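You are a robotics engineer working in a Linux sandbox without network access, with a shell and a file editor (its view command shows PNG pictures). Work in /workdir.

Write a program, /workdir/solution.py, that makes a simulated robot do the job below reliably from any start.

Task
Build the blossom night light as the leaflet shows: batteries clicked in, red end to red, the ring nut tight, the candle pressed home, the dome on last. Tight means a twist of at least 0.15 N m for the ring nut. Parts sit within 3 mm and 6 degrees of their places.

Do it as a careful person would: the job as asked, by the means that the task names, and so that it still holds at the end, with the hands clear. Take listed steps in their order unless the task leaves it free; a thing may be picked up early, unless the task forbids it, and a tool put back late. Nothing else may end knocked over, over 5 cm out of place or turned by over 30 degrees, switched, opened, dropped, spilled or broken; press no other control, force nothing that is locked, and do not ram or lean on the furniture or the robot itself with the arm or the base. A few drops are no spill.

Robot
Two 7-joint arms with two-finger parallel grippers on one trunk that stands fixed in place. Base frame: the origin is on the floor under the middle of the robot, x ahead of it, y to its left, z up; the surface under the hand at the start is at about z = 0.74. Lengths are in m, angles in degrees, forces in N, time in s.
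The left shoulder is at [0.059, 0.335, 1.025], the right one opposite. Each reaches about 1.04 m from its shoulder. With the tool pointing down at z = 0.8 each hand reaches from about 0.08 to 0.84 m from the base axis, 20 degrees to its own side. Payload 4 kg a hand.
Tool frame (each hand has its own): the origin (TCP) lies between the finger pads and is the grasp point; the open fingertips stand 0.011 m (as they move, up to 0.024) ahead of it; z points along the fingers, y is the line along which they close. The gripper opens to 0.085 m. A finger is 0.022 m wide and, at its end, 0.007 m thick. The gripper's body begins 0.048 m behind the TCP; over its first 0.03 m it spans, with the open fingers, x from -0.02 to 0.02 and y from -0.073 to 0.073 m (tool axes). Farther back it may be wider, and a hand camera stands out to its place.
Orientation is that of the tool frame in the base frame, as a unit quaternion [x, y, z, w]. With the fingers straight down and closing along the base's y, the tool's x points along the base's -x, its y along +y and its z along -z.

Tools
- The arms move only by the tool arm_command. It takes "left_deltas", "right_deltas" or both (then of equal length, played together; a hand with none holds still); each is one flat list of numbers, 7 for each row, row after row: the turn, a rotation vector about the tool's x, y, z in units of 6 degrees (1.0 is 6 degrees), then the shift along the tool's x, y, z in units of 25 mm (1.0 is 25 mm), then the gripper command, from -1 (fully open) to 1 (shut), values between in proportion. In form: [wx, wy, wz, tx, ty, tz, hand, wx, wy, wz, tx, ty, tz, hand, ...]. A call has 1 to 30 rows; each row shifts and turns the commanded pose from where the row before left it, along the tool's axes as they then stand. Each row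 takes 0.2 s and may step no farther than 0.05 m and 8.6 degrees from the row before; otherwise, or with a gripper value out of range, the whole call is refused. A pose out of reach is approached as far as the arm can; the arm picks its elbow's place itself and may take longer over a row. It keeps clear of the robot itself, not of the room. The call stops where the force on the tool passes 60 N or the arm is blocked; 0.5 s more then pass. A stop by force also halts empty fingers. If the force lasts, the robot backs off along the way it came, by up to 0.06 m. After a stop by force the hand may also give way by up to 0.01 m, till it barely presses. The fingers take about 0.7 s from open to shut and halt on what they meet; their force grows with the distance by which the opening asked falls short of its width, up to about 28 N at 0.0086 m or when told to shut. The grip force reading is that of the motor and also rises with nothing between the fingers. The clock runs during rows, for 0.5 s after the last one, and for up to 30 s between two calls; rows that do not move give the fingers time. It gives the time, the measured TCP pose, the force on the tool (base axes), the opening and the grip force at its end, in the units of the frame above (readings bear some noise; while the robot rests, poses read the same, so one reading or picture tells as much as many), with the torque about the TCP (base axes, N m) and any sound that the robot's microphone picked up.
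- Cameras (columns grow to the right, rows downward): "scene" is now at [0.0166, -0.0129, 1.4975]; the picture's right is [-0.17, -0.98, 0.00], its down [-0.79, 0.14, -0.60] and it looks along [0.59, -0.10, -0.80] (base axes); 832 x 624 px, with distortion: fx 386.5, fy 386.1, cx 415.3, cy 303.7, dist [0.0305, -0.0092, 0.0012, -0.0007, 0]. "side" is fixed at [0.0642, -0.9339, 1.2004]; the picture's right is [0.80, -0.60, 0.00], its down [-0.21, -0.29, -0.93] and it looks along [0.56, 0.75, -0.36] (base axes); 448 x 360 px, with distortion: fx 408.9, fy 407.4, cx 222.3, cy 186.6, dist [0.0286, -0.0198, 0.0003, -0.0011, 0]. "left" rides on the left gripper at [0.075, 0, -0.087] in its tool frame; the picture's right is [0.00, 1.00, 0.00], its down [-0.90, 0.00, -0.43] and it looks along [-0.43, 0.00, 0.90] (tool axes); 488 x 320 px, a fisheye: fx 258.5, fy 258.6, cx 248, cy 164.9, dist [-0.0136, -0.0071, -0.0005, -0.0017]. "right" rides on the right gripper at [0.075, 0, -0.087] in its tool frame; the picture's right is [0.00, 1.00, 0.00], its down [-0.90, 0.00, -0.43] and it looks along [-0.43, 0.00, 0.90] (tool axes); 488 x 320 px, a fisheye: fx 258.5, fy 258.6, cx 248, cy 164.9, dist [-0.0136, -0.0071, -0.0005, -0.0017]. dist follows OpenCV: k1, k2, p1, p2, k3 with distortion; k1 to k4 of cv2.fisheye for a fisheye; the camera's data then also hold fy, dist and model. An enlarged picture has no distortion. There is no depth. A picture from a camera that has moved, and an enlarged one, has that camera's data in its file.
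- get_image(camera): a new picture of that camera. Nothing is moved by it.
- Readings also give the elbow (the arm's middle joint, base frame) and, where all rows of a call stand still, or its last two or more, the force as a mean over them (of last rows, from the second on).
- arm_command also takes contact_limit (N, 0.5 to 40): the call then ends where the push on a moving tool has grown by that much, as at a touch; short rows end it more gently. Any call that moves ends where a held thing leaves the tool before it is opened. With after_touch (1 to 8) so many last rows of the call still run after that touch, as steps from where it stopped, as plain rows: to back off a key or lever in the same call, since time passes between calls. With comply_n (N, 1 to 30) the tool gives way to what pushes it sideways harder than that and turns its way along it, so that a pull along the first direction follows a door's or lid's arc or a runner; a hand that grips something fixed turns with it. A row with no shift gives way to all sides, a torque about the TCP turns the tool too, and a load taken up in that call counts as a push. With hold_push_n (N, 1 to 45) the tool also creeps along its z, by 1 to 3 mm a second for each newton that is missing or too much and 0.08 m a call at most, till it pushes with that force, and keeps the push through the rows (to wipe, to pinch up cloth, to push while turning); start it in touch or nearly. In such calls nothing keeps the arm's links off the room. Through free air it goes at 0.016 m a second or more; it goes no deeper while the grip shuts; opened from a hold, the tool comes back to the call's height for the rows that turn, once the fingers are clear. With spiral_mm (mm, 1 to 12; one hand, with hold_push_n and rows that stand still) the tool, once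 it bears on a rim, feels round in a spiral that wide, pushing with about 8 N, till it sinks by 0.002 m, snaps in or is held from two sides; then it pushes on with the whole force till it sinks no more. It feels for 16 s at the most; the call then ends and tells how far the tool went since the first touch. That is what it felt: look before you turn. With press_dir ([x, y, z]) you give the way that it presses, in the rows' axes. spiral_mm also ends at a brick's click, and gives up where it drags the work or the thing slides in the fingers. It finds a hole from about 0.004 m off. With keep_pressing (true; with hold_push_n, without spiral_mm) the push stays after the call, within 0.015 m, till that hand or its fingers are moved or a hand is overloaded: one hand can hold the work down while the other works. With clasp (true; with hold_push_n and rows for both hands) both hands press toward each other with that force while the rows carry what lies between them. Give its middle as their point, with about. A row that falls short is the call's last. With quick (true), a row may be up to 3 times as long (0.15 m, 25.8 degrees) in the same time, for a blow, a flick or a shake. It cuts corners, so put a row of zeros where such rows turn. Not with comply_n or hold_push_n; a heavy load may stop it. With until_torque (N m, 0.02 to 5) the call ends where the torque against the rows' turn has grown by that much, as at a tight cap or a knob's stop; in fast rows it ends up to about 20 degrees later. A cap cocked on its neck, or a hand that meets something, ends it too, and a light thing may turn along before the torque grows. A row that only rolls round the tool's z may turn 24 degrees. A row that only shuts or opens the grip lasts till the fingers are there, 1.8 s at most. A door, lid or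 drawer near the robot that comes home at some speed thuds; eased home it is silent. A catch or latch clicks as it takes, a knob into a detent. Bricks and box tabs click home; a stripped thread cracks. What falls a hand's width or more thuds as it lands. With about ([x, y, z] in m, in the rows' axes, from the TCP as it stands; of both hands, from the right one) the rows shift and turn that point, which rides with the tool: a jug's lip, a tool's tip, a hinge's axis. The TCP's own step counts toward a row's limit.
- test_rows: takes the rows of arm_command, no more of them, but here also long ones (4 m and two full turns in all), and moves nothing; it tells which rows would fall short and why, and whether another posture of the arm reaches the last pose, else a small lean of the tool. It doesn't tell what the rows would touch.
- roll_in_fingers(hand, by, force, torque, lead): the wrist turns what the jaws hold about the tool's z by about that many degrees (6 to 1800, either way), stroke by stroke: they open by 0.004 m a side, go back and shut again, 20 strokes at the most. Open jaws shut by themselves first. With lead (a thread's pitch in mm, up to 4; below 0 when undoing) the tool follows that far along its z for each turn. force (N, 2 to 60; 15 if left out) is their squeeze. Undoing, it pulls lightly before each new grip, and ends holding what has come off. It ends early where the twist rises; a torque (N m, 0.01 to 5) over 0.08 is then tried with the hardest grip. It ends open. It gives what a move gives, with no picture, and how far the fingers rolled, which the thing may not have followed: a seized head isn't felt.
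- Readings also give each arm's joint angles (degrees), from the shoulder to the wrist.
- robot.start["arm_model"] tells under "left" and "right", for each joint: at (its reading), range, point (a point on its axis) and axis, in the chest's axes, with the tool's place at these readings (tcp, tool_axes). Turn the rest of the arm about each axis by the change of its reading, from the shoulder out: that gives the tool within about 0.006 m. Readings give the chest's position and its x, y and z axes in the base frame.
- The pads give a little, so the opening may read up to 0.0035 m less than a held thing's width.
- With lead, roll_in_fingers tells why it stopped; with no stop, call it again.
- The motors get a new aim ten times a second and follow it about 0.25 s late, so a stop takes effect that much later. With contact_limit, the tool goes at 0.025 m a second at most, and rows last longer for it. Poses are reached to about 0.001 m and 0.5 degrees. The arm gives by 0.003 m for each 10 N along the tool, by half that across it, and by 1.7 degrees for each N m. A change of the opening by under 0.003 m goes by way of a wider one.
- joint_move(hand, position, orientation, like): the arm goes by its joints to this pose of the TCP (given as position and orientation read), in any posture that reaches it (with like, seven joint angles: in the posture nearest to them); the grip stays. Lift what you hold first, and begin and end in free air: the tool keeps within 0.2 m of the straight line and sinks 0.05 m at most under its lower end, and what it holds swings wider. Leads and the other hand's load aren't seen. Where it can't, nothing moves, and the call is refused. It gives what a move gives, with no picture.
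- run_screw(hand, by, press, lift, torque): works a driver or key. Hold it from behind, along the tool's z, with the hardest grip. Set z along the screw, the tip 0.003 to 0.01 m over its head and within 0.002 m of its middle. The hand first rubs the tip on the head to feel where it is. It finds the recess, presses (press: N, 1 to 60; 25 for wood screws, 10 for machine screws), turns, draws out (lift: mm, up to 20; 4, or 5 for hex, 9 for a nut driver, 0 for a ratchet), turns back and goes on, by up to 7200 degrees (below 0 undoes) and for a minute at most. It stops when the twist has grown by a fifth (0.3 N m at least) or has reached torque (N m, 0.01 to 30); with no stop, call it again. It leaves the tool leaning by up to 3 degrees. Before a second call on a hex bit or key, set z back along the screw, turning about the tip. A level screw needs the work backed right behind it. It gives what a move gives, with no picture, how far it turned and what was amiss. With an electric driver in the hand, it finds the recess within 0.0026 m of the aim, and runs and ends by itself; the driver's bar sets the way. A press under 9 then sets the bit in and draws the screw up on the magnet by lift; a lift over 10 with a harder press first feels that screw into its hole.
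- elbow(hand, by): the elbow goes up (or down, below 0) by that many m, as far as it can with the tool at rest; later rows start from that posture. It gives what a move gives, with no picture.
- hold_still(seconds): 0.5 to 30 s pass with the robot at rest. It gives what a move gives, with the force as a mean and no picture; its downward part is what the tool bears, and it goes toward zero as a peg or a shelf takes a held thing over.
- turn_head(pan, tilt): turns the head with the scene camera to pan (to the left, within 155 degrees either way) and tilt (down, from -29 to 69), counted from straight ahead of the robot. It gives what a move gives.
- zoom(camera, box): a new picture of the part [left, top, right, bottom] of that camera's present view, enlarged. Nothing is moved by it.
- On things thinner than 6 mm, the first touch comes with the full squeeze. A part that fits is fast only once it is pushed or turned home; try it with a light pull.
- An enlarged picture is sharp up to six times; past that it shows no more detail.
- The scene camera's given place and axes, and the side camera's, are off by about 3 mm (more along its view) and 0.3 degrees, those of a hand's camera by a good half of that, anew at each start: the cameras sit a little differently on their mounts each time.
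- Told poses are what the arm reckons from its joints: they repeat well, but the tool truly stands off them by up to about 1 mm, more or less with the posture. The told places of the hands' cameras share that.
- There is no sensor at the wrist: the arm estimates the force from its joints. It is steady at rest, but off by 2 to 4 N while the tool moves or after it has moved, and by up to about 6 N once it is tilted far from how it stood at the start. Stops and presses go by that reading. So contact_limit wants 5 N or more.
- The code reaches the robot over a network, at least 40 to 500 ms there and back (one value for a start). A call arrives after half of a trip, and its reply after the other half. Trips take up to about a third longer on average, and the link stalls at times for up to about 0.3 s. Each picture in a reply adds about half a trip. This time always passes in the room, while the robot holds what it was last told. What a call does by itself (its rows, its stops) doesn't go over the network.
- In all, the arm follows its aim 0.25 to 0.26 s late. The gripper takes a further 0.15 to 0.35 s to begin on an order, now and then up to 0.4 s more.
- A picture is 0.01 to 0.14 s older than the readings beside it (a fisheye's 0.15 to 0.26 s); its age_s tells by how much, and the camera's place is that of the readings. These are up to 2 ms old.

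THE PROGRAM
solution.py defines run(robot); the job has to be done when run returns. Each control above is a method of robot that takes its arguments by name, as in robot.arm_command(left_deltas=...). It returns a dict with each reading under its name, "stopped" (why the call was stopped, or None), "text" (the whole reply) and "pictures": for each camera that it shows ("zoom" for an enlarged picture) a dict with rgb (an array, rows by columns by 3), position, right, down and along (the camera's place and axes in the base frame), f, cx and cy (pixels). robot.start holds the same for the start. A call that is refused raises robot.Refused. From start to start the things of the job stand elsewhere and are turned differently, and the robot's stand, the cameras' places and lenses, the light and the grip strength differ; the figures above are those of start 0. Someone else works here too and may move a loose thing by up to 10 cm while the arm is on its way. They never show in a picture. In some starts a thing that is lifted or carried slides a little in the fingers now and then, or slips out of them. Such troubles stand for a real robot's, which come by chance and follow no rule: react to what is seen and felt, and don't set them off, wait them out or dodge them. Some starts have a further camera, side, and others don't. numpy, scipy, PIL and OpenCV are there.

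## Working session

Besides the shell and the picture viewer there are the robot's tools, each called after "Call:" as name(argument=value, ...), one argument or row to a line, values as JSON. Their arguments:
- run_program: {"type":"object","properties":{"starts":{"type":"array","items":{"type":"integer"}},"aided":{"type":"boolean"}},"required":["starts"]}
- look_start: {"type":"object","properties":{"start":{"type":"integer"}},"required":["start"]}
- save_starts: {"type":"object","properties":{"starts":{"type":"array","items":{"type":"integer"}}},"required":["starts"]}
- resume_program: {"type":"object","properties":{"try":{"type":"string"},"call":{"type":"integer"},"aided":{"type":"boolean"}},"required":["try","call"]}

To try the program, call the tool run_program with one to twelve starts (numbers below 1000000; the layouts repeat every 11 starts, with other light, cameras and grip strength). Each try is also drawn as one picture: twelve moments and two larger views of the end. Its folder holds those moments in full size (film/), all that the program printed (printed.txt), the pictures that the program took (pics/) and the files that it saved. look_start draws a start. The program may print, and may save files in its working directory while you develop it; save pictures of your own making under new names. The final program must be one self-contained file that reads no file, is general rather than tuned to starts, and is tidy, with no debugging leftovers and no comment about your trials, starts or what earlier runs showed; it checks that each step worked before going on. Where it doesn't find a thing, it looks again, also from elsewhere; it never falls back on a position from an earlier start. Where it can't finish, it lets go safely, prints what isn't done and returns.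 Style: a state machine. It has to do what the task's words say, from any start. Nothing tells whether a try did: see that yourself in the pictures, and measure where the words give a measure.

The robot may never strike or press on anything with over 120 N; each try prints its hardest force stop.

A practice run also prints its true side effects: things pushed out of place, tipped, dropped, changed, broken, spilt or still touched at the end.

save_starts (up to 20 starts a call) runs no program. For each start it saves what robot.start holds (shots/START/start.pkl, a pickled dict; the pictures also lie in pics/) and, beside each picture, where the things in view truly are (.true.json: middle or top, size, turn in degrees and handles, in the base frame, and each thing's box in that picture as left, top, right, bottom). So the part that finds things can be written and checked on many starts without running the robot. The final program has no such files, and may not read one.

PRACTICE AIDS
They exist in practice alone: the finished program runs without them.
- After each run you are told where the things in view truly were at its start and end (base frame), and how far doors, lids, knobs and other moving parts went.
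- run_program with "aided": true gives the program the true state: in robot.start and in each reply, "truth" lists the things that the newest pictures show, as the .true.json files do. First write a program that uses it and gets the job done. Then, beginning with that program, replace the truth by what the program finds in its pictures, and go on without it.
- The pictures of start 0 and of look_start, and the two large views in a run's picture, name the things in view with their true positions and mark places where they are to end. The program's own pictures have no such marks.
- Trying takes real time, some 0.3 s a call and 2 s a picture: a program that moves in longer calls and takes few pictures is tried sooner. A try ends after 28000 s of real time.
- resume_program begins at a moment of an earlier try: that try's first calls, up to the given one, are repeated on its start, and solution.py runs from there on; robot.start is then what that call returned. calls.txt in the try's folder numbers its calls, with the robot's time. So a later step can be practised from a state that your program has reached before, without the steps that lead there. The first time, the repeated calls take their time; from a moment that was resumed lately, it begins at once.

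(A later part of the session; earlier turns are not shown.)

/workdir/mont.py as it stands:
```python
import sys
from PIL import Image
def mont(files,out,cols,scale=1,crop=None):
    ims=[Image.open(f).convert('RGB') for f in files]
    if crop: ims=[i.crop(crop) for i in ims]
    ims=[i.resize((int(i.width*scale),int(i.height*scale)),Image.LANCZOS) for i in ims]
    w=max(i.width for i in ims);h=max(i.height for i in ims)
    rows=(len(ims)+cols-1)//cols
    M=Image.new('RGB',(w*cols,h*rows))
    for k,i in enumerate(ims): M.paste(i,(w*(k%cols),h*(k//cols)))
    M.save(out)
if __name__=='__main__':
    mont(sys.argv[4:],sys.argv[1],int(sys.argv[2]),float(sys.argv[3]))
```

View /workdir/v/a.png

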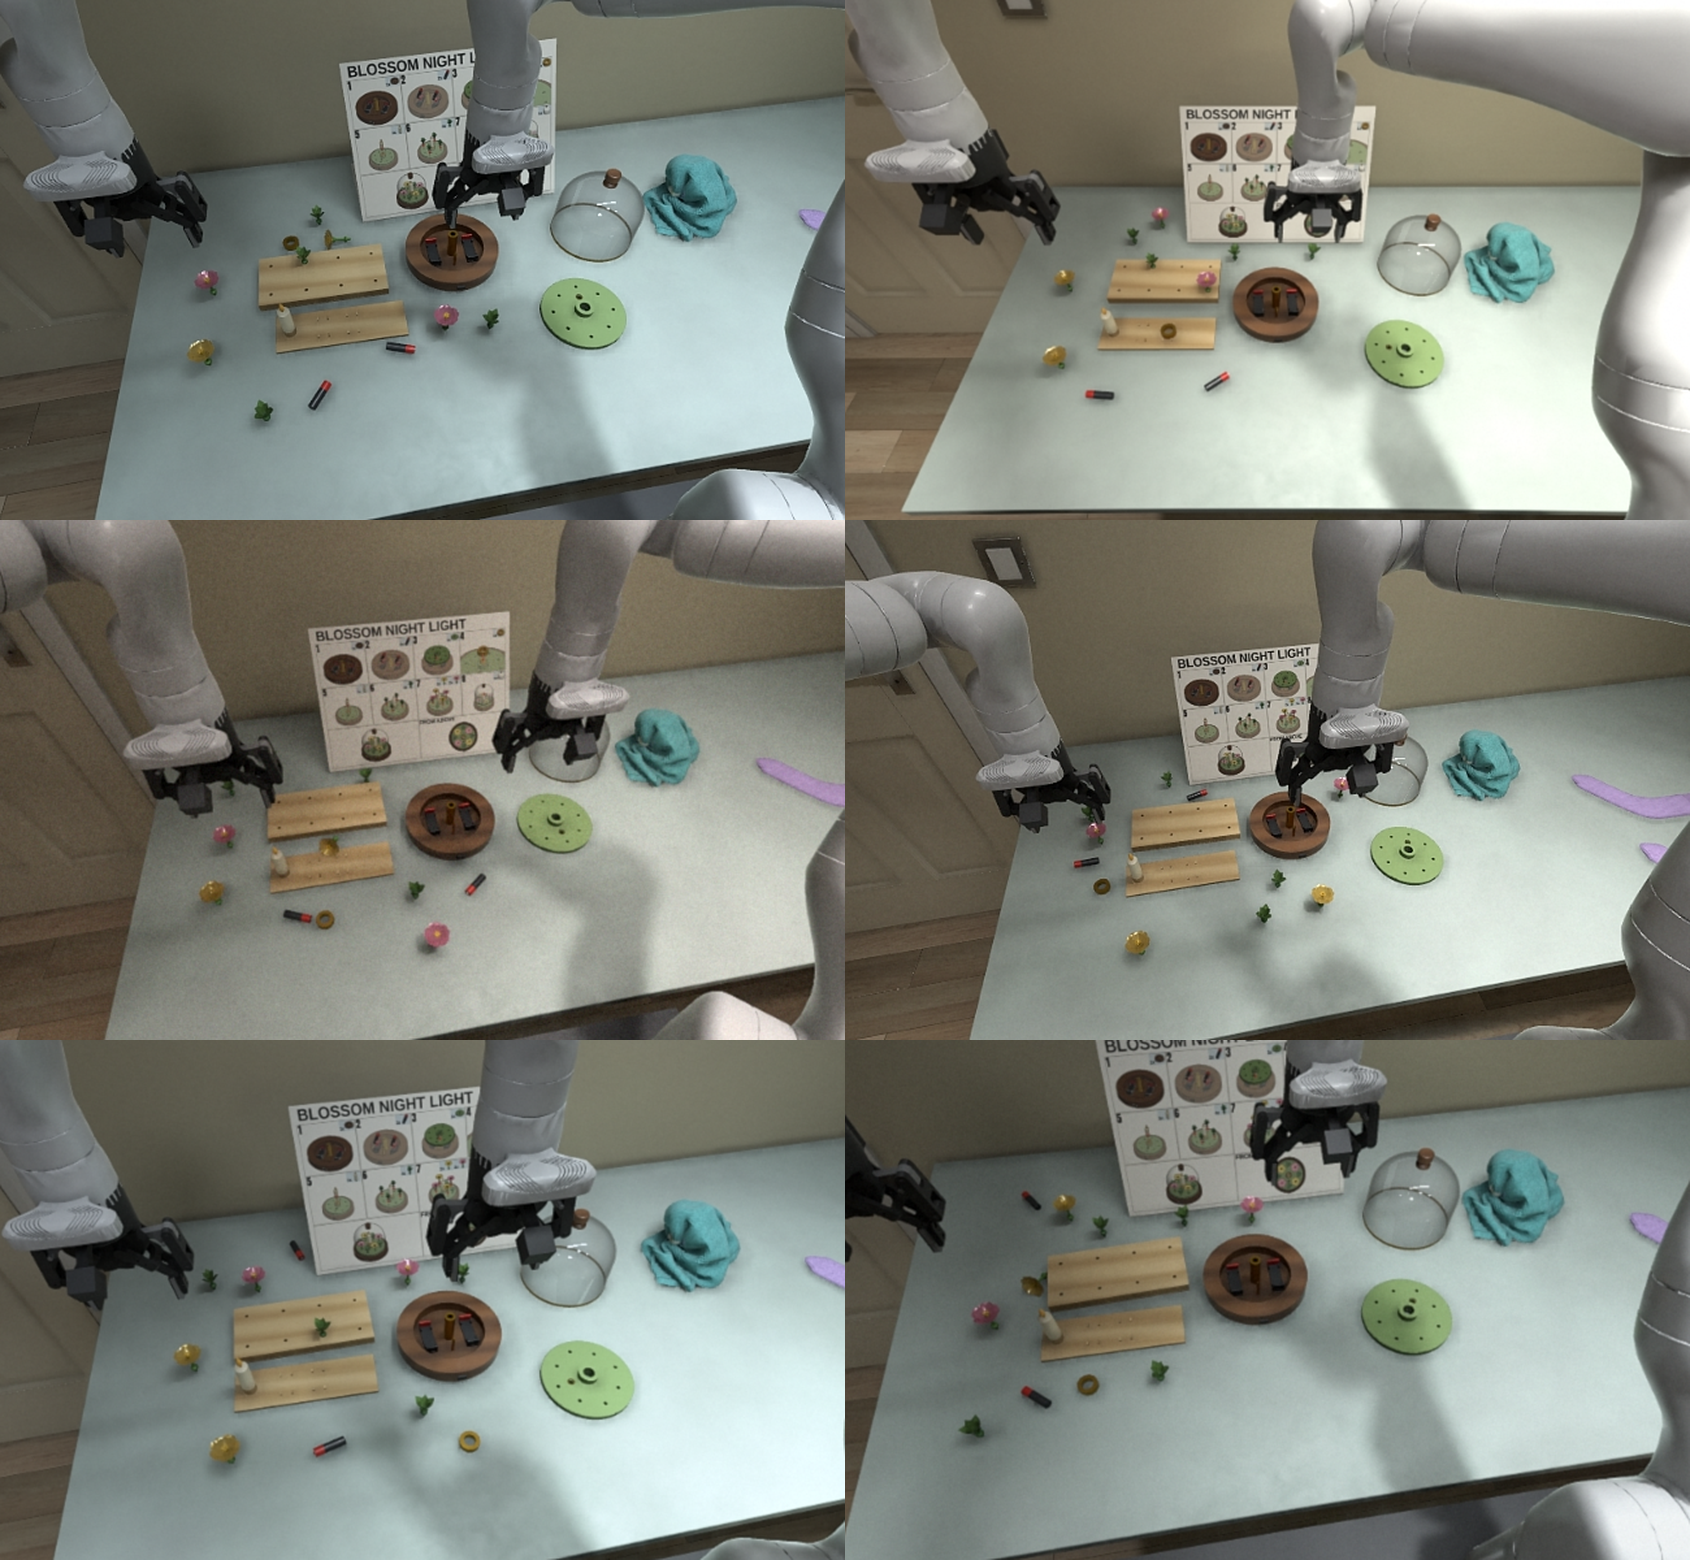

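View /workdir/v/b.png

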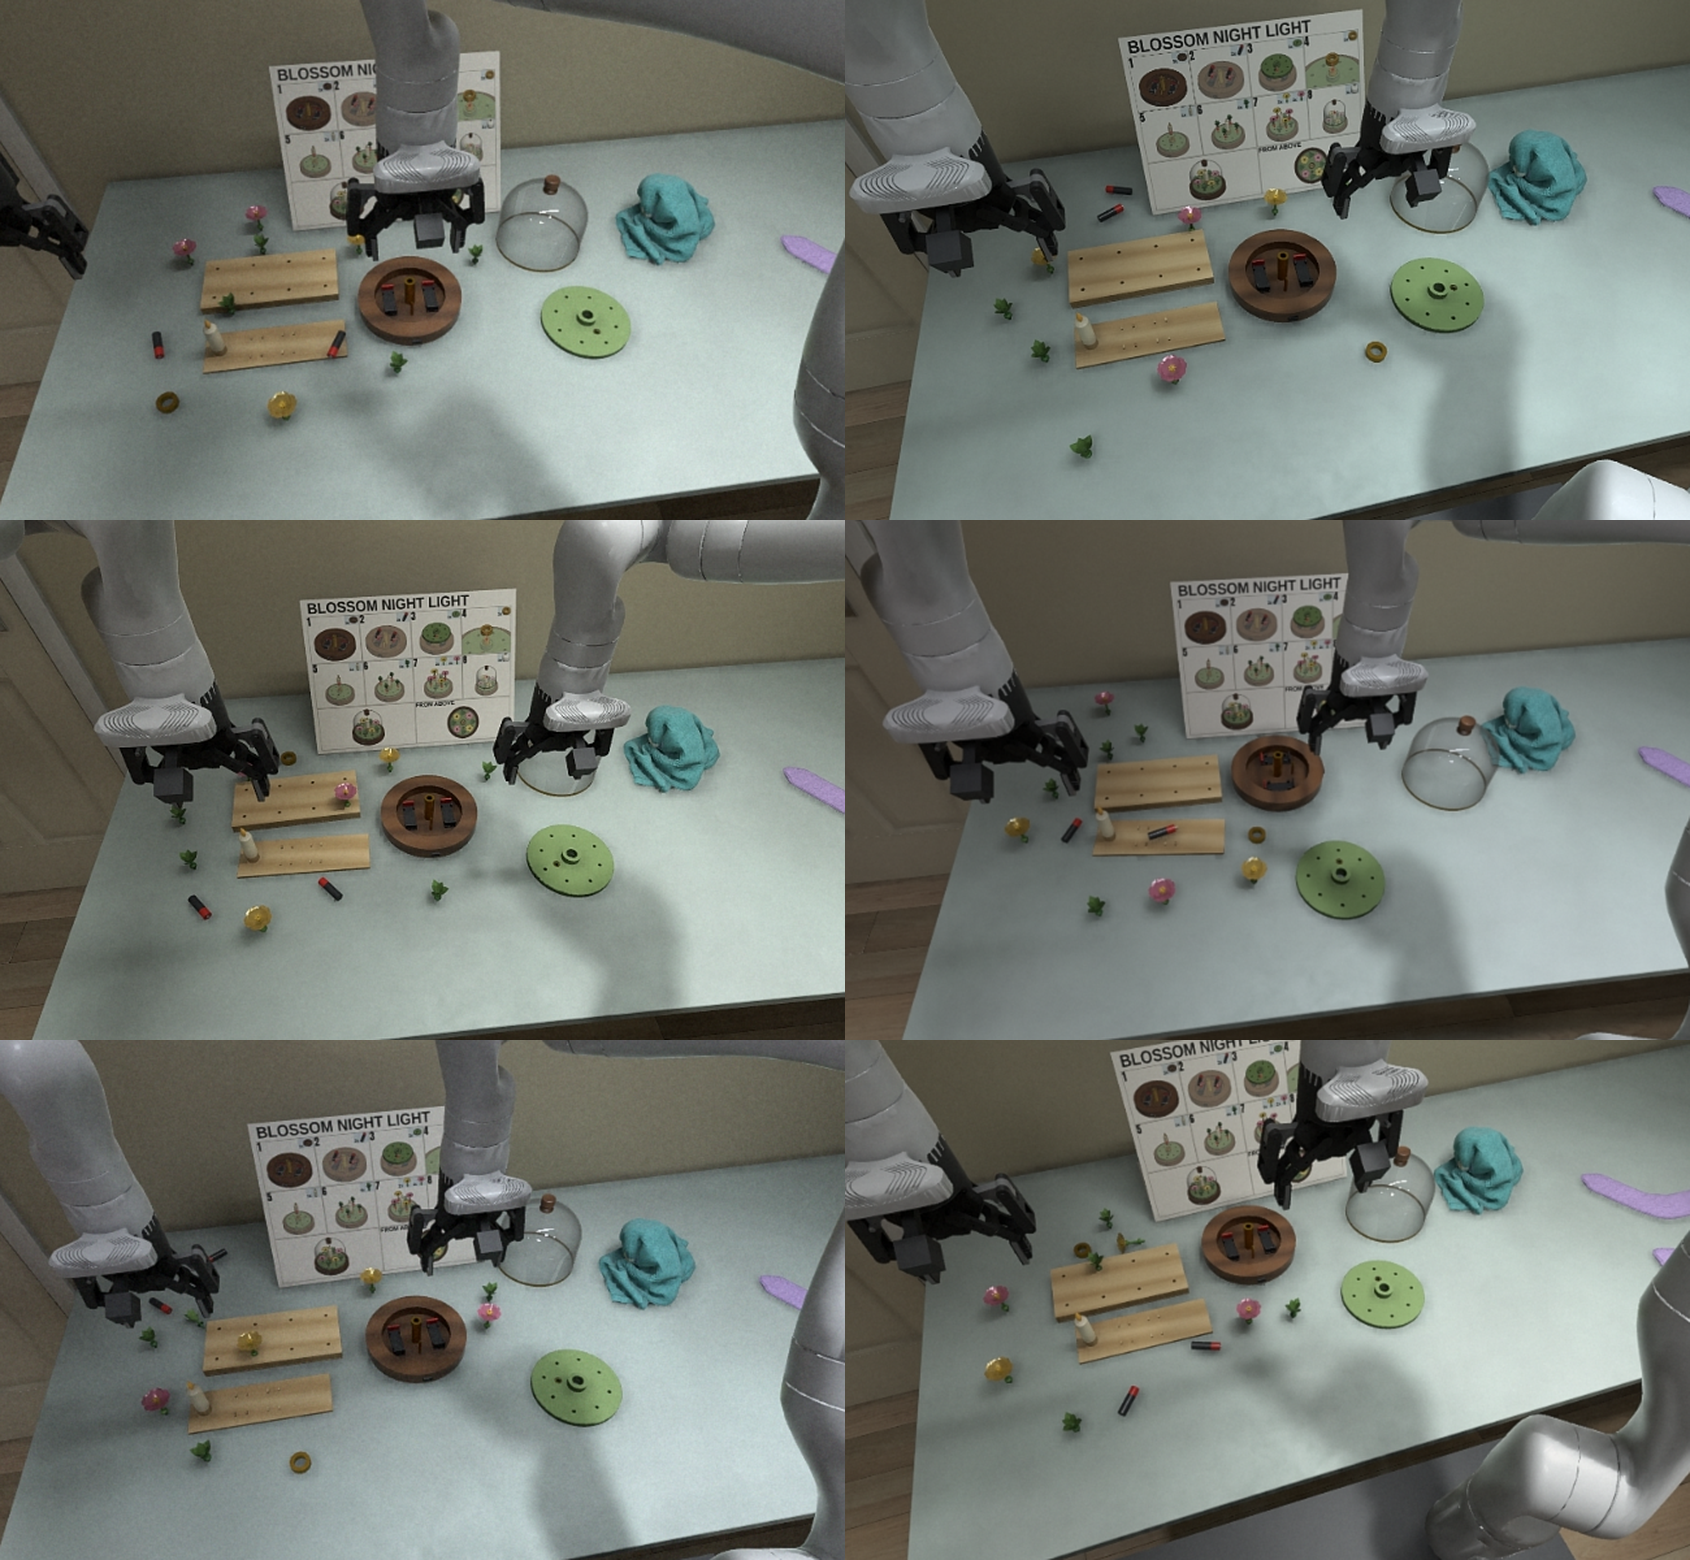

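```bash
cd /workdir; cat > solution.py <<'E'
import numpy as np, cv2
from scipy.spatial.transform import Rotation as Rot
from PIL import Image

def pose(r,h): return np.array(r[h+'_position']), Rot.from_quat(r[h+'_orientation']).as_matrix()
def rows(p0,R0,p1,R1,g,step=0.04,n=None):
    rv=Rot.from_matrix(R0.T@R1).as_rotvec()
    n=n or max(1,int(np.ceil(max(np.linalg.norm(p1-p0)/step,np.degrees(np.linalg.norm(rv))/8))))
    out=[];R=R0
    for i in range(n):
        out+=list(np.degrees(rv)/n/6)+list(R.T@(p1-p0)/n/0.025)+[g]
        R=R@Rot.from_rotvec(rv/n).as_matrix()
    return [float(v) for v in out]
def proj(c,P):
    d=np.asarray(P)-c['position']; x,y,z=d@c['right'],d@c['down'],d@c['along']
    return np.array([c['f']*x/z+c['cx'],c['f']*y/z+c['cy']])
def run(robot):
    r=robot.start
    pl,Rl=pose(r,'left');pr,Rr=pose(r,'right')
    r=robot.arm_command(left_deltas=rows(pl,Rl,np.array([0.35,0.55,1.05]),Rl,-1,n=14),right_deltas=rows(pr,Rr,np.array([0.35,-0.6,1.05]),Rr,-1,n=14))
    print(r['text']); print(r.keys(), list(r.get('pictures',{})))
    r=robot.get_image(camera='scene')
    print(r['text']); print(r.keys())
    c=r['pictures']['scene']
    T={t['name']:t for t in r['truth']}
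    print(r['truth'])
    b=T['night light leaflet']['box']
    W=b[2]-b[0];H=b[3]-b[1]
    r=robot.zoom(camera='scene',box=b)
    print(r['text'],{k:(v.shape if k=='rgb' else v) for k,v in r['pictures']['zoom'].items()})
    for i in range(2):
        for j in range(2):
            robot.zoom(camera='scene',box=[b[0]+i*W//2-5,b[1]+j*H//2-5,b[0]+(i+1)*W//2+5,b[1]+(j+1)*H//2+5])
    for n in ['lamp base','deck','dome','cell rest']:
        b=T[n]['box']
        robot.zoom(camera='scene',box=[b[0]-8,b[1]-8,b[2]+8,b[3]+8])
E
```

```text
(no output)
```

Call:
run_program(
  starts=[7],
  aided=true,
)

```text
start 7: the program crashed; ended at 4 s after 2 calls; force stops 0; side effects: none; picture: runs/002_start7/film.png
truly, at the start (base frame, m): lamp base middle [0.576, -0.187, 0.772], turned -93.0 degrees; deck middle [0.487, -0.429, 0.751], turned 4.0 degrees; leaf pick middle [0.502, 0.204, 0.762], turned 139.0 degrees; blossom pick middle [0.716, -0.055, 0.766], turned -57.0 degrees; leaf pick middle [0.596, 0.261, 0.762], turned 29.0 degrees; blossom pick middle [0.727, -0.212, 0.766], turned -127.0 degrees; leaf pick middle [0.732, -0.346, 0.762], turned 82.0 degrees; blossom pick middle [0.421, 0.017, 0.766], turned -142.0 degrees; leaf pick middle [0.337, 0.148, 0.762], turned -162.0 degrees; blossom pick middle [0.678, 0.194, 0.766], turned 118.0 degrees; dome middle [0.693, -0.513, 0.817], turned -89.0 degrees; battery middle [0.852, 0.066, 0.747], turned -22.0 degrees; battery middle [0.794, 0.085, 0.747], turned -153.0 degrees; ring nut middle [0.403, -0.293, 0.745], turned -176.0 degrees; electric candle middle [0.515, 0.135, 0.791], turned 90.0 degrees; cell rest middle [0.515, 0.045, 0.75], turned -90.0 degrees
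truly, at the end (base frame, m): lamp base middle [0.576, -0.187, 0.772], turned -93.0 degrees; deck middle [0.487, -0.429, 0.751], turned 4.0 degrees; leaf pick middle [0.502, 0.204, 0.762], turned 139.0 degrees; blossom pick middle [0.716, -0.055, 0.766], turned -57.0 degrees; leaf pick middle [0.596, 0.261, 0.762], turned 29.0 degrees; blossom pick middle [0.727, -0.212, 0.766], turned -127.0 degrees; leaf pick middle [0.732, -0.346, 0.762], turned 82.0 degrees; blossom pick middle [0.421, 0.017, 0.766], turned -142.0 degrees; leaf pick middle [0.337, 0.148, 0.762], turned -162.0 degrees; blossom pick middle [0.678, 0.194, 0.766], turned 118.0 degrees; dome middle [0.693, -0.513, 0.817], turned -89.0 degrees; battery middle [0.852, 0.066, 0.747], turned -22.0 degrees; battery middle [0.794, 0.085, 0.747], turned -153.0 degrees; ring nut middle [0.403, -0.293, 0.745], turned -176.0 degrees; electric candle middle [0.515, 0.135, 0.791], turned 90.0 degrees
e': 'lamp base', 'centre': [0.576, -0.187, 0.772], 'size': [0.18, 0.18, 0.064], 'yaw': -93.0, 'tilt': 0, 'foot_top_z': [0.74, 0.804]}, {'name': 'deck', 'centre': [0.487, -0.429, 0.751], 'size': [0.15, 0.15, 0.022], 'yaw': 4.0, 'tilt': 0, 'foot_top_z': [0.74, 0.762]}, {'name': 'leaf pick', 'centre': [0.502, 0.204, 0.762], 'size': [0.03, 0.029, 0.044], 'yaw': 139.0, 'tilt': 0, 'foot_top_z': [0.74, 0.784]}, {'name': 'blossom pick', 'centre': [0.716, -0.055, 0.766], 'size': [0.041, 0.039, 0.051], 'yaw': -57.0, 'tilt': 0, 'foot_top_z': [0.74, 0.791]}, {'name': 'leaf pick', 'centre': [0.596, 0.261, 0.762], 'size': [0.03, 0.029, 0.044], 'yaw': 29.0, 'tilt': 0, 'foot_top_z': [0.74, 0.784]}, {'name': 'blossom pick', 'centre': [0.727, -0.212, 0.766], 'size': [0.041, 0.039, 0.051], 'yaw': -127.0, 'tilt': 0, 'foot_top_z': [0.74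, 0.791]}, {'name': 'leaf pick', 'centre': [0.732, -0.346, 0.762], 'size': [0.03, 0.029, 0.044], 'yaw': 82.0, 'tilt': 0, 'foot_top_z': [0.74, 0.784]}, {'name': 'blossom pick', 'centre': [0.421, 0.017, 0.766], 'size': [0.041, 0.039, 0.051], 'yaw': -142.0, 'tilt': 0, 'foot_top_z': [0.74, 0.791]}, {'name': 'leaf pick', 'centre': [0.337, 0.148, 0.762], 'size': [0.03, 0.029, 0.044], 'yaw': -162.0, 'tilt': 0, 'foot_top_z': [0.74, 0.784]}, {'name': 'blossom pick', 'centre': [0.678, 0.194, 0.766], 'size': [0.041, 0.039, 0.051], 'yaw': 118.0, 'tilt': 0, 'foot_top_z': [0.74, 0.791]}, {'name': 'dome', 'centre': [0.693, -0.513, 0.817], 'size': [0.16, 0.16, 0.155], 'yaw': -89.0, 'tilt': 0, 'foot_top_z': [0.74, 0.895]}, {'name': 'battery', 'centre': [0.852, 0.066, 0.747], 'size': [0.014, 0.05, 0.014], 'yaw': -22.0, 'tilt': 0, 'foot_top_z': [0.74, 0.754]}, {'name': 'battery', 'centre': [0.794, 0.085, 0.747], 'size': [0.014, 0.05, 0.014], 'yaw': -153.0, 'tilt': 0, 'foot_top_z': [0.74, 0.754]}, {'name': 'ring nut', 'centre': [0.403, -0.293, 0.745], 'size': [0.032, 0.032, 0.011], 'yaw': -176.0, 'tilt': 0, 'foot_top_z': [0.74, 0.751]}, {'name': 'electric candle', 'centre': [0.515, 0.135, 0.791], 'size': [0.021, 0.021, 0.084], 'yaw': 90.0, 'tilt': 0, 'foot_top_z': [0.748, 0.833]}]
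Traceback (most recent call last):
  File "solution.py", line 27, in run
    b=T['night light leaflet']['box']
      ~^^^^^^^^^^^^^^^^^^^^^^^
KeyError: 'night light leaflet'
```

```bash
cd /workdir; ls -R runs | head -40; cat runs/002_start7/calls.txt; head -c 3500 runs/002_start7/printed.txt; python3 - <<'E'
import re
s=open('solution.py').read()
s=s.replace("""    print(r['truth'])
    b=T['night light leaflet']['box']
""","""    def box(P,m=6):
        q=np.array([proj(c,p) for p in P]); return [int(q[:,0].min()-m),int(q[:,1].min()-m),int(q[:,0].max()+m),int(q[:,1].max()+m)]
    b=[310,85,510,250]
""").replace("""        b=T[n]['box']
""","""        t=T[n]; s=np.array(t['size'])/2; s[:2]=s[:2].max(); b=box([np.array(t['centre'])+s*np.array([i,j,k]) for i in (-1,1) for j in (-1,1) for k in (-1,1)],0)
""").replace("b[0]-8,b[1]-8,b[2]+8,b[3]+8","b[0],b[1],b[2],b[3]")
open('solution.py','w').write(s)
E
```

```text
runs:
002_start7

runs/002_start7:
calls.txt
film
film.png
pics
printed.txt
solution.py

runs/002_start7/film:
00_0s.png
01_0s.png
02_0s.png
03_4s.png
04_4s.png
05_4s.png
06_4s.png
07_4s.png
08_4s.png
09_4s.png
10_4s.png
11_4s.png

runs/002_start7/pics:
000_left.json
000_left.png
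000_right.json
000_right.png
000_scene.json
000_scene.png
000_side.json
000_side.png
002_scene.json
002_scene.png
1 3.8 s arm_command
2 3.9 s get_image
time: 3.8
left_position: [0.3491, 0.5499, 1.0502]
left_orientation: [0.0, 1.0, -0.001, 0.001]
left_ft_force: [-1.0, -2.5, 1.4]
left_torque: [0.35, -0.27, 0.05]
left_opening: 0.0852
left_grip_force: 0.0
left_joint angles: [-92.7, 37.7, -95.1, 95.4, 37.4, 88.7, 175.4]
left_elbow: [0.036, 0.5809, 1.362]
right_position: [0.3487, -0.6002, 1.0498]
right_orientation: [0.001, 1.0, 0.002, 0.001]
right_ft_force: [0.2, 0.1, -0.7]
right_torque: [-0.29, 0.08, -0.06]
right_opening: 0.0852
right_grip_force: 0.0
right_joint angles: [-91.4, 47.9, -100.7, 90.1, 47.2, 97.8, 174.0]
right_elbow: [0.04, -0.6381, 1.311]
left joints allow a turn about the tool's z of: [20.0, -360.0]
right joints allow a turn about the tool's z of: [360.0, -10.0]
chest position: [0.0, 0.0001, 1.0248]
chest axes: [[1.0, 0.0, 0.0], [0.0, 1.0, 0.0], [0.0, 0.0, 1.0]]
head pan, tilt: [-12.6, 53.3]
dict_keys(['stopped', 'text', 'time', 'left_position', 'left_orientation', 'left_ft_force', 'left_torque', 'left_opening', 'left_grip_force', 'left_joint angles', 'left_elbow', 'right_position', 'right_orientation', 'right_ft_force', 'right_torque', 'right_opening', 'right_grip_force', 'right_joint angles', 'right_elbow', "left joints allow a turn about the tool's z of", "right joints allow a turn about the tool's z of", 'chest position', 'chest axes', 'head pan, tilt', 'truth', 'pictures']) []
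taken
dict_keys(['stopped', 'text', 'taken', 'truth', 'pictures'])
[{'name': 'lamp base', 'centre': [0.576, -0.187, 0.772], 'size': [0.18, 0.18, 0.064], 'yaw': -93.0, 'tilt': 0, 'foot_top_z': [0.74, 0.804]}, {'name': 'deck', 'centre': [0.487, -0.429, 0.751], 'size': [0.15, 0.15, 0.022], 'yaw': 4.0, 'tilt': 0, 'foot_top_z': [0.74, 0.762]}, {'name': 'leaf pick', 'centre': [0.502, 0.204, 0.762], 'size': [0.03, 0.029, 0.044], 'yaw': 139.0, 'tilt': 0, 'foot_top_z': [0.74, 0.784]}, {'name': 'blossom pick', 'centre': [0.716, -0.055, 0.766], 'size': [0.041, 0.039, 0.051], 'yaw': -57.0, 'tilt': 0, 'foot_top_z': [0.74, 0.791]}, {'name': 'leaf pick', 'centre': [0.596, 0.261, 0.762], 'size': [0.03, 0.029, 0.044], 'yaw': 29.0, 'tilt': 0, 'foot_top_z': [0.74, 0.784]}, {'name': 'blossom pick', 'centre': [0.727, -0.212, 0.766], 'size': [0.041, 0.039, 0.051], 'yaw': -127.0, 'tilt': 0, 'foot_top_z': [0.74, 0.791]}, {'name': 'leaf pick', 'centre': [0.732, -0.346, 0.762], 'size': [0.03, 0.029, 0.044], 'yaw': 82.0, 'tilt': 0, 'foot_top_z': [0.74, 0.784]}, {'name': 'blossom pick', 'centre': [0.421, 0.017, 0.766], 'size': [0.041, 0.039, 0.051], 'yaw': -142.0, 'tilt': 0, 'foot_top_z': [0.74, 0.791]}, {'name': 'leaf pick', 'centre': [0.337, 0.148, 0.762], 'size': [0.03, 0.029, 0.044], 'yaw': -162.0, 'tilt': 0, 'foot_top_z': [0.74, 0.784]}, {'name': 'blossom pick', 'centre': [0.678, 0.194, 0.766], 'size': [0.041, 0.039, 0.051], 'yaw': 118.0, 'tilt': 0, 'foot_top_z': [0.74, 0.791]}, {'name': 'dome', 'centre': [0.693, -0.513, 0.817], 'size': [0.16, 0.16, 0.155], 'yaw': -89.0, 'tilt': 0, 'foot_top_z': [0.74, 0.895]}, {'name': 'battery', 'centre': [0.852, 0.066, 0.747], 'size': [0.014, 0.05, 0.014], 'yaw': -22.0, 'tilt': 0, 'foot_top_z': [0.74, 0.754]}, {'name': 'battery', 'centre': [0.794, 0.085, 0.747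], 'size': [0.014, 0.05, 0.014], 'yaw': -153.0, 'tilt': 0, 'foot_top_z': [0.74, 0.754]}, {'name': 'ring nut', 'centre': [0.403, -0.293, 0.745], 'size': [0.032, 0.032, 0.011], 'yaw': -176.0, 'tilt': 0, 'foot_top_z': [0.74, 0.751]}, {'name': 'electric candle', 'centre': [0.515, 0.135, 0.791], 'size': [0.021, 0.021, 0.084], 'yaw': 90
```

Call:
run_program(
  starts=[7],
  aided=true,
)

```text
start 7: the program crashed; ended at 5 s after 10 calls; force stops 0; side effects: none; picture: runs/003_start7/film.png
truly, at the start (base frame, m): lamp base middle [0.576, -0.187, 0.772], turned -93.0 degrees; deck middle [0.487, -0.429, 0.751], turned 4.0 degrees; leaf pick middle [0.502, 0.204, 0.762], turned 139.0 degrees; blossom pick middle [0.716, -0.055, 0.766], turned -57.0 degrees; leaf pick middle [0.596, 0.261, 0.762], turned 29.0 degrees; blossom pick middle [0.727, -0.212, 0.766], turned -127.0 degrees; leaf pick middle [0.732, -0.346, 0.762], turned 82.0 degrees; blossom pick middle [0.421, 0.017, 0.766], turned -142.0 degrees; leaf pick middle [0.337, 0.148, 0.762], turned -162.0 degrees; blossom pick middle [0.678, 0.194, 0.766], turned 118.0 degrees; dome middle [0.693, -0.513, 0.817], turned -89.0 degrees; battery middle [0.852, 0.066, 0.747], turned -22.0 degrees; battery middle [0.794, 0.085, 0.747], turned -153.0 degrees; ring nut middle [0.403, -0.293, 0.745], turned -176.0 degrees; electric candle middle [0.515, 0.135, 0.791], turned 90.0 degrees; cell rest middle [0.515, 0.045, 0.75], turned -90.0 degrees
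truly, at the end (base frame, m): lamp base middle [0.576, -0.187, 0.772], turned -93.0 degrees; deck middle [0.487, -0.429, 0.751], turned 4.0 degrees; leaf pick middle [0.502, 0.204, 0.762], turned 139.0 degrees; blossom pick middle [0.716, -0.055, 0.766], turned -57.0 degrees; leaf pick middle [0.596, 0.261, 0.762], turned 29.0 degrees; blossom pick middle [0.727, -0.212, 0.766], turned -127.0 degrees; leaf pick middle [0.732, -0.346, 0.762], turned 82.0 degrees; blossom pick middle [0.421, 0.017, 0.766], turned -142.0 degrees; leaf pick middle [0.337, 0.148, 0.762], turned -162.0 degrees; blossom pick middle [0.678, 0.194, 0.766], turned 118.0 degrees; dome middle [0.693, -0.513, 0.817], turned -89.0 degrees; battery middle [0.852, 0.066, 0.747], turned -22.0 degrees; battery middle [0.794, 0.085, 0.747], turned -153.0 degrees; ring nut middle [0.403, -0.293, 0.745], turned -176.0 degrees; electric candle middle [0.515, 0.135, 0.791], turned 90.0 degrees
time: 3.8
left_position: [0.3494, 0.55, 1.0509]
left_orientation: [-0.001, 1.0, -0.001, 0.001]
left_ft_force: [-1.4, -2.2, 0.8]
left_torque: [0.29, -0.34, 0.04]
left_opening: 0.0852
left_grip_force: 0.0
left_joint angles: [-92.6, 37.7, -95.1, 95.2, 37.4, 88.9, 175.4]
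left_elbow: [0.036, 0.5809, 1.362]
right_position: [0.3488, -0.6003, 1.0499]
right_orientation: [0.001, 1.0, 0.002, 0.001]
right_ft_force: [0.1, 0.2, -0.7]
right_torque: [-0.27, 0.05, -0.06]
right_opening: 0.0852
right_grip_force: 0.0
right_joint angles: [-91.3, 47.9, -100.7, 90.0, 47.2, 97.8, 174.0]
right_elbow: [0.04, -0.6381, 1.311]
left joints allow a turn about the tool's z of: [20.0, -360.0]
right joints allow a turn about the tool's z of: [360.0, -10.0]
chest position: [0.0, 0.0001, 1.0248]
chest axes: [[1.0, 0.0, 0.0], [0.0, 1.0, 0.0], [0.0, 0.0, 1.0]]
head pan, tilt: [-12.6, 53.3]
dict_keys(['stopped', 'text', 'time', 'left_position', 'left_orientation', 'left_ft_force', 'left_torque', 'left_opening', 'left_grip_force', 'left_joint angles', 'left_elbow', 'right_position', 'right_orientation', 'right_ft_force', 'right_torque', 'right_opening', 'right_grip_force', 'right_joint angles', 'right_elbow', "left joints allow a turn about the tool's z of", "right joints allow a turn about the tool's z of", 'chest position', 'chest axes', 'head pan, tilt', 'truth', 'pictures']) []
taken
dict_keys(['stopped', 'text', 'taken', 'truth', 'pictures'])
3.82 times; it has an f, cx and cy of its own {'position': array([ 0.016 , -0.0161,  1.4975]), 'right': array([-0.2181, -0.9759,  0.    ]), 'down': array([-0.7827,  0.1749, -0.5973]), 'along': array([ 0.5829, -0.1302, -0.802 ]), 'f': 1643.5, 'cx': 435.8, 'cy': 832.1, 'age_s': 0.104, 'rgb': (627, 832, 3)}
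Traceback (most recent call last):
  File "solution.py", line 36, in run
    t=T[n]; s=np.array(t['size'])/2; s[:2]=s[:2].max(); b=box([np.array(t['centre'])+s*np.array([i,j,k]) for i in (-1,1) for j in (-1,1) for k in (-1,1)],0)
      ~^^^
KeyError: 'cell rest'
```

```bash
cd /workdir; ls runs/003_start7/pics; python3 mont.py v/a.png 2 1 runs/003_start7/pics/00{4,6,5,7}_zoom.png;  python3 mont.py v/b.png 2 1 runs/003_start7/pics/0{08,09,10,03}_zoom.png
```

```text
000_left.json
000_left.png
000_right.json
000_right.png
000_scene.json
000_scene.png
000_side.json
000_side.png
002_scene.json
002_scene.png
003_zoom.json
003_zoom.png
004_zoom.json
004_zoom.png
005_zoom.json
005_zoom.png
006_zoom.json
006_zoom.png
007_zoom.json
007_zoom.png
008_zoom.json
008_zoom.png
009_zoom.json
009_zoom.png
010_zoom.json
010_zoom.png
```

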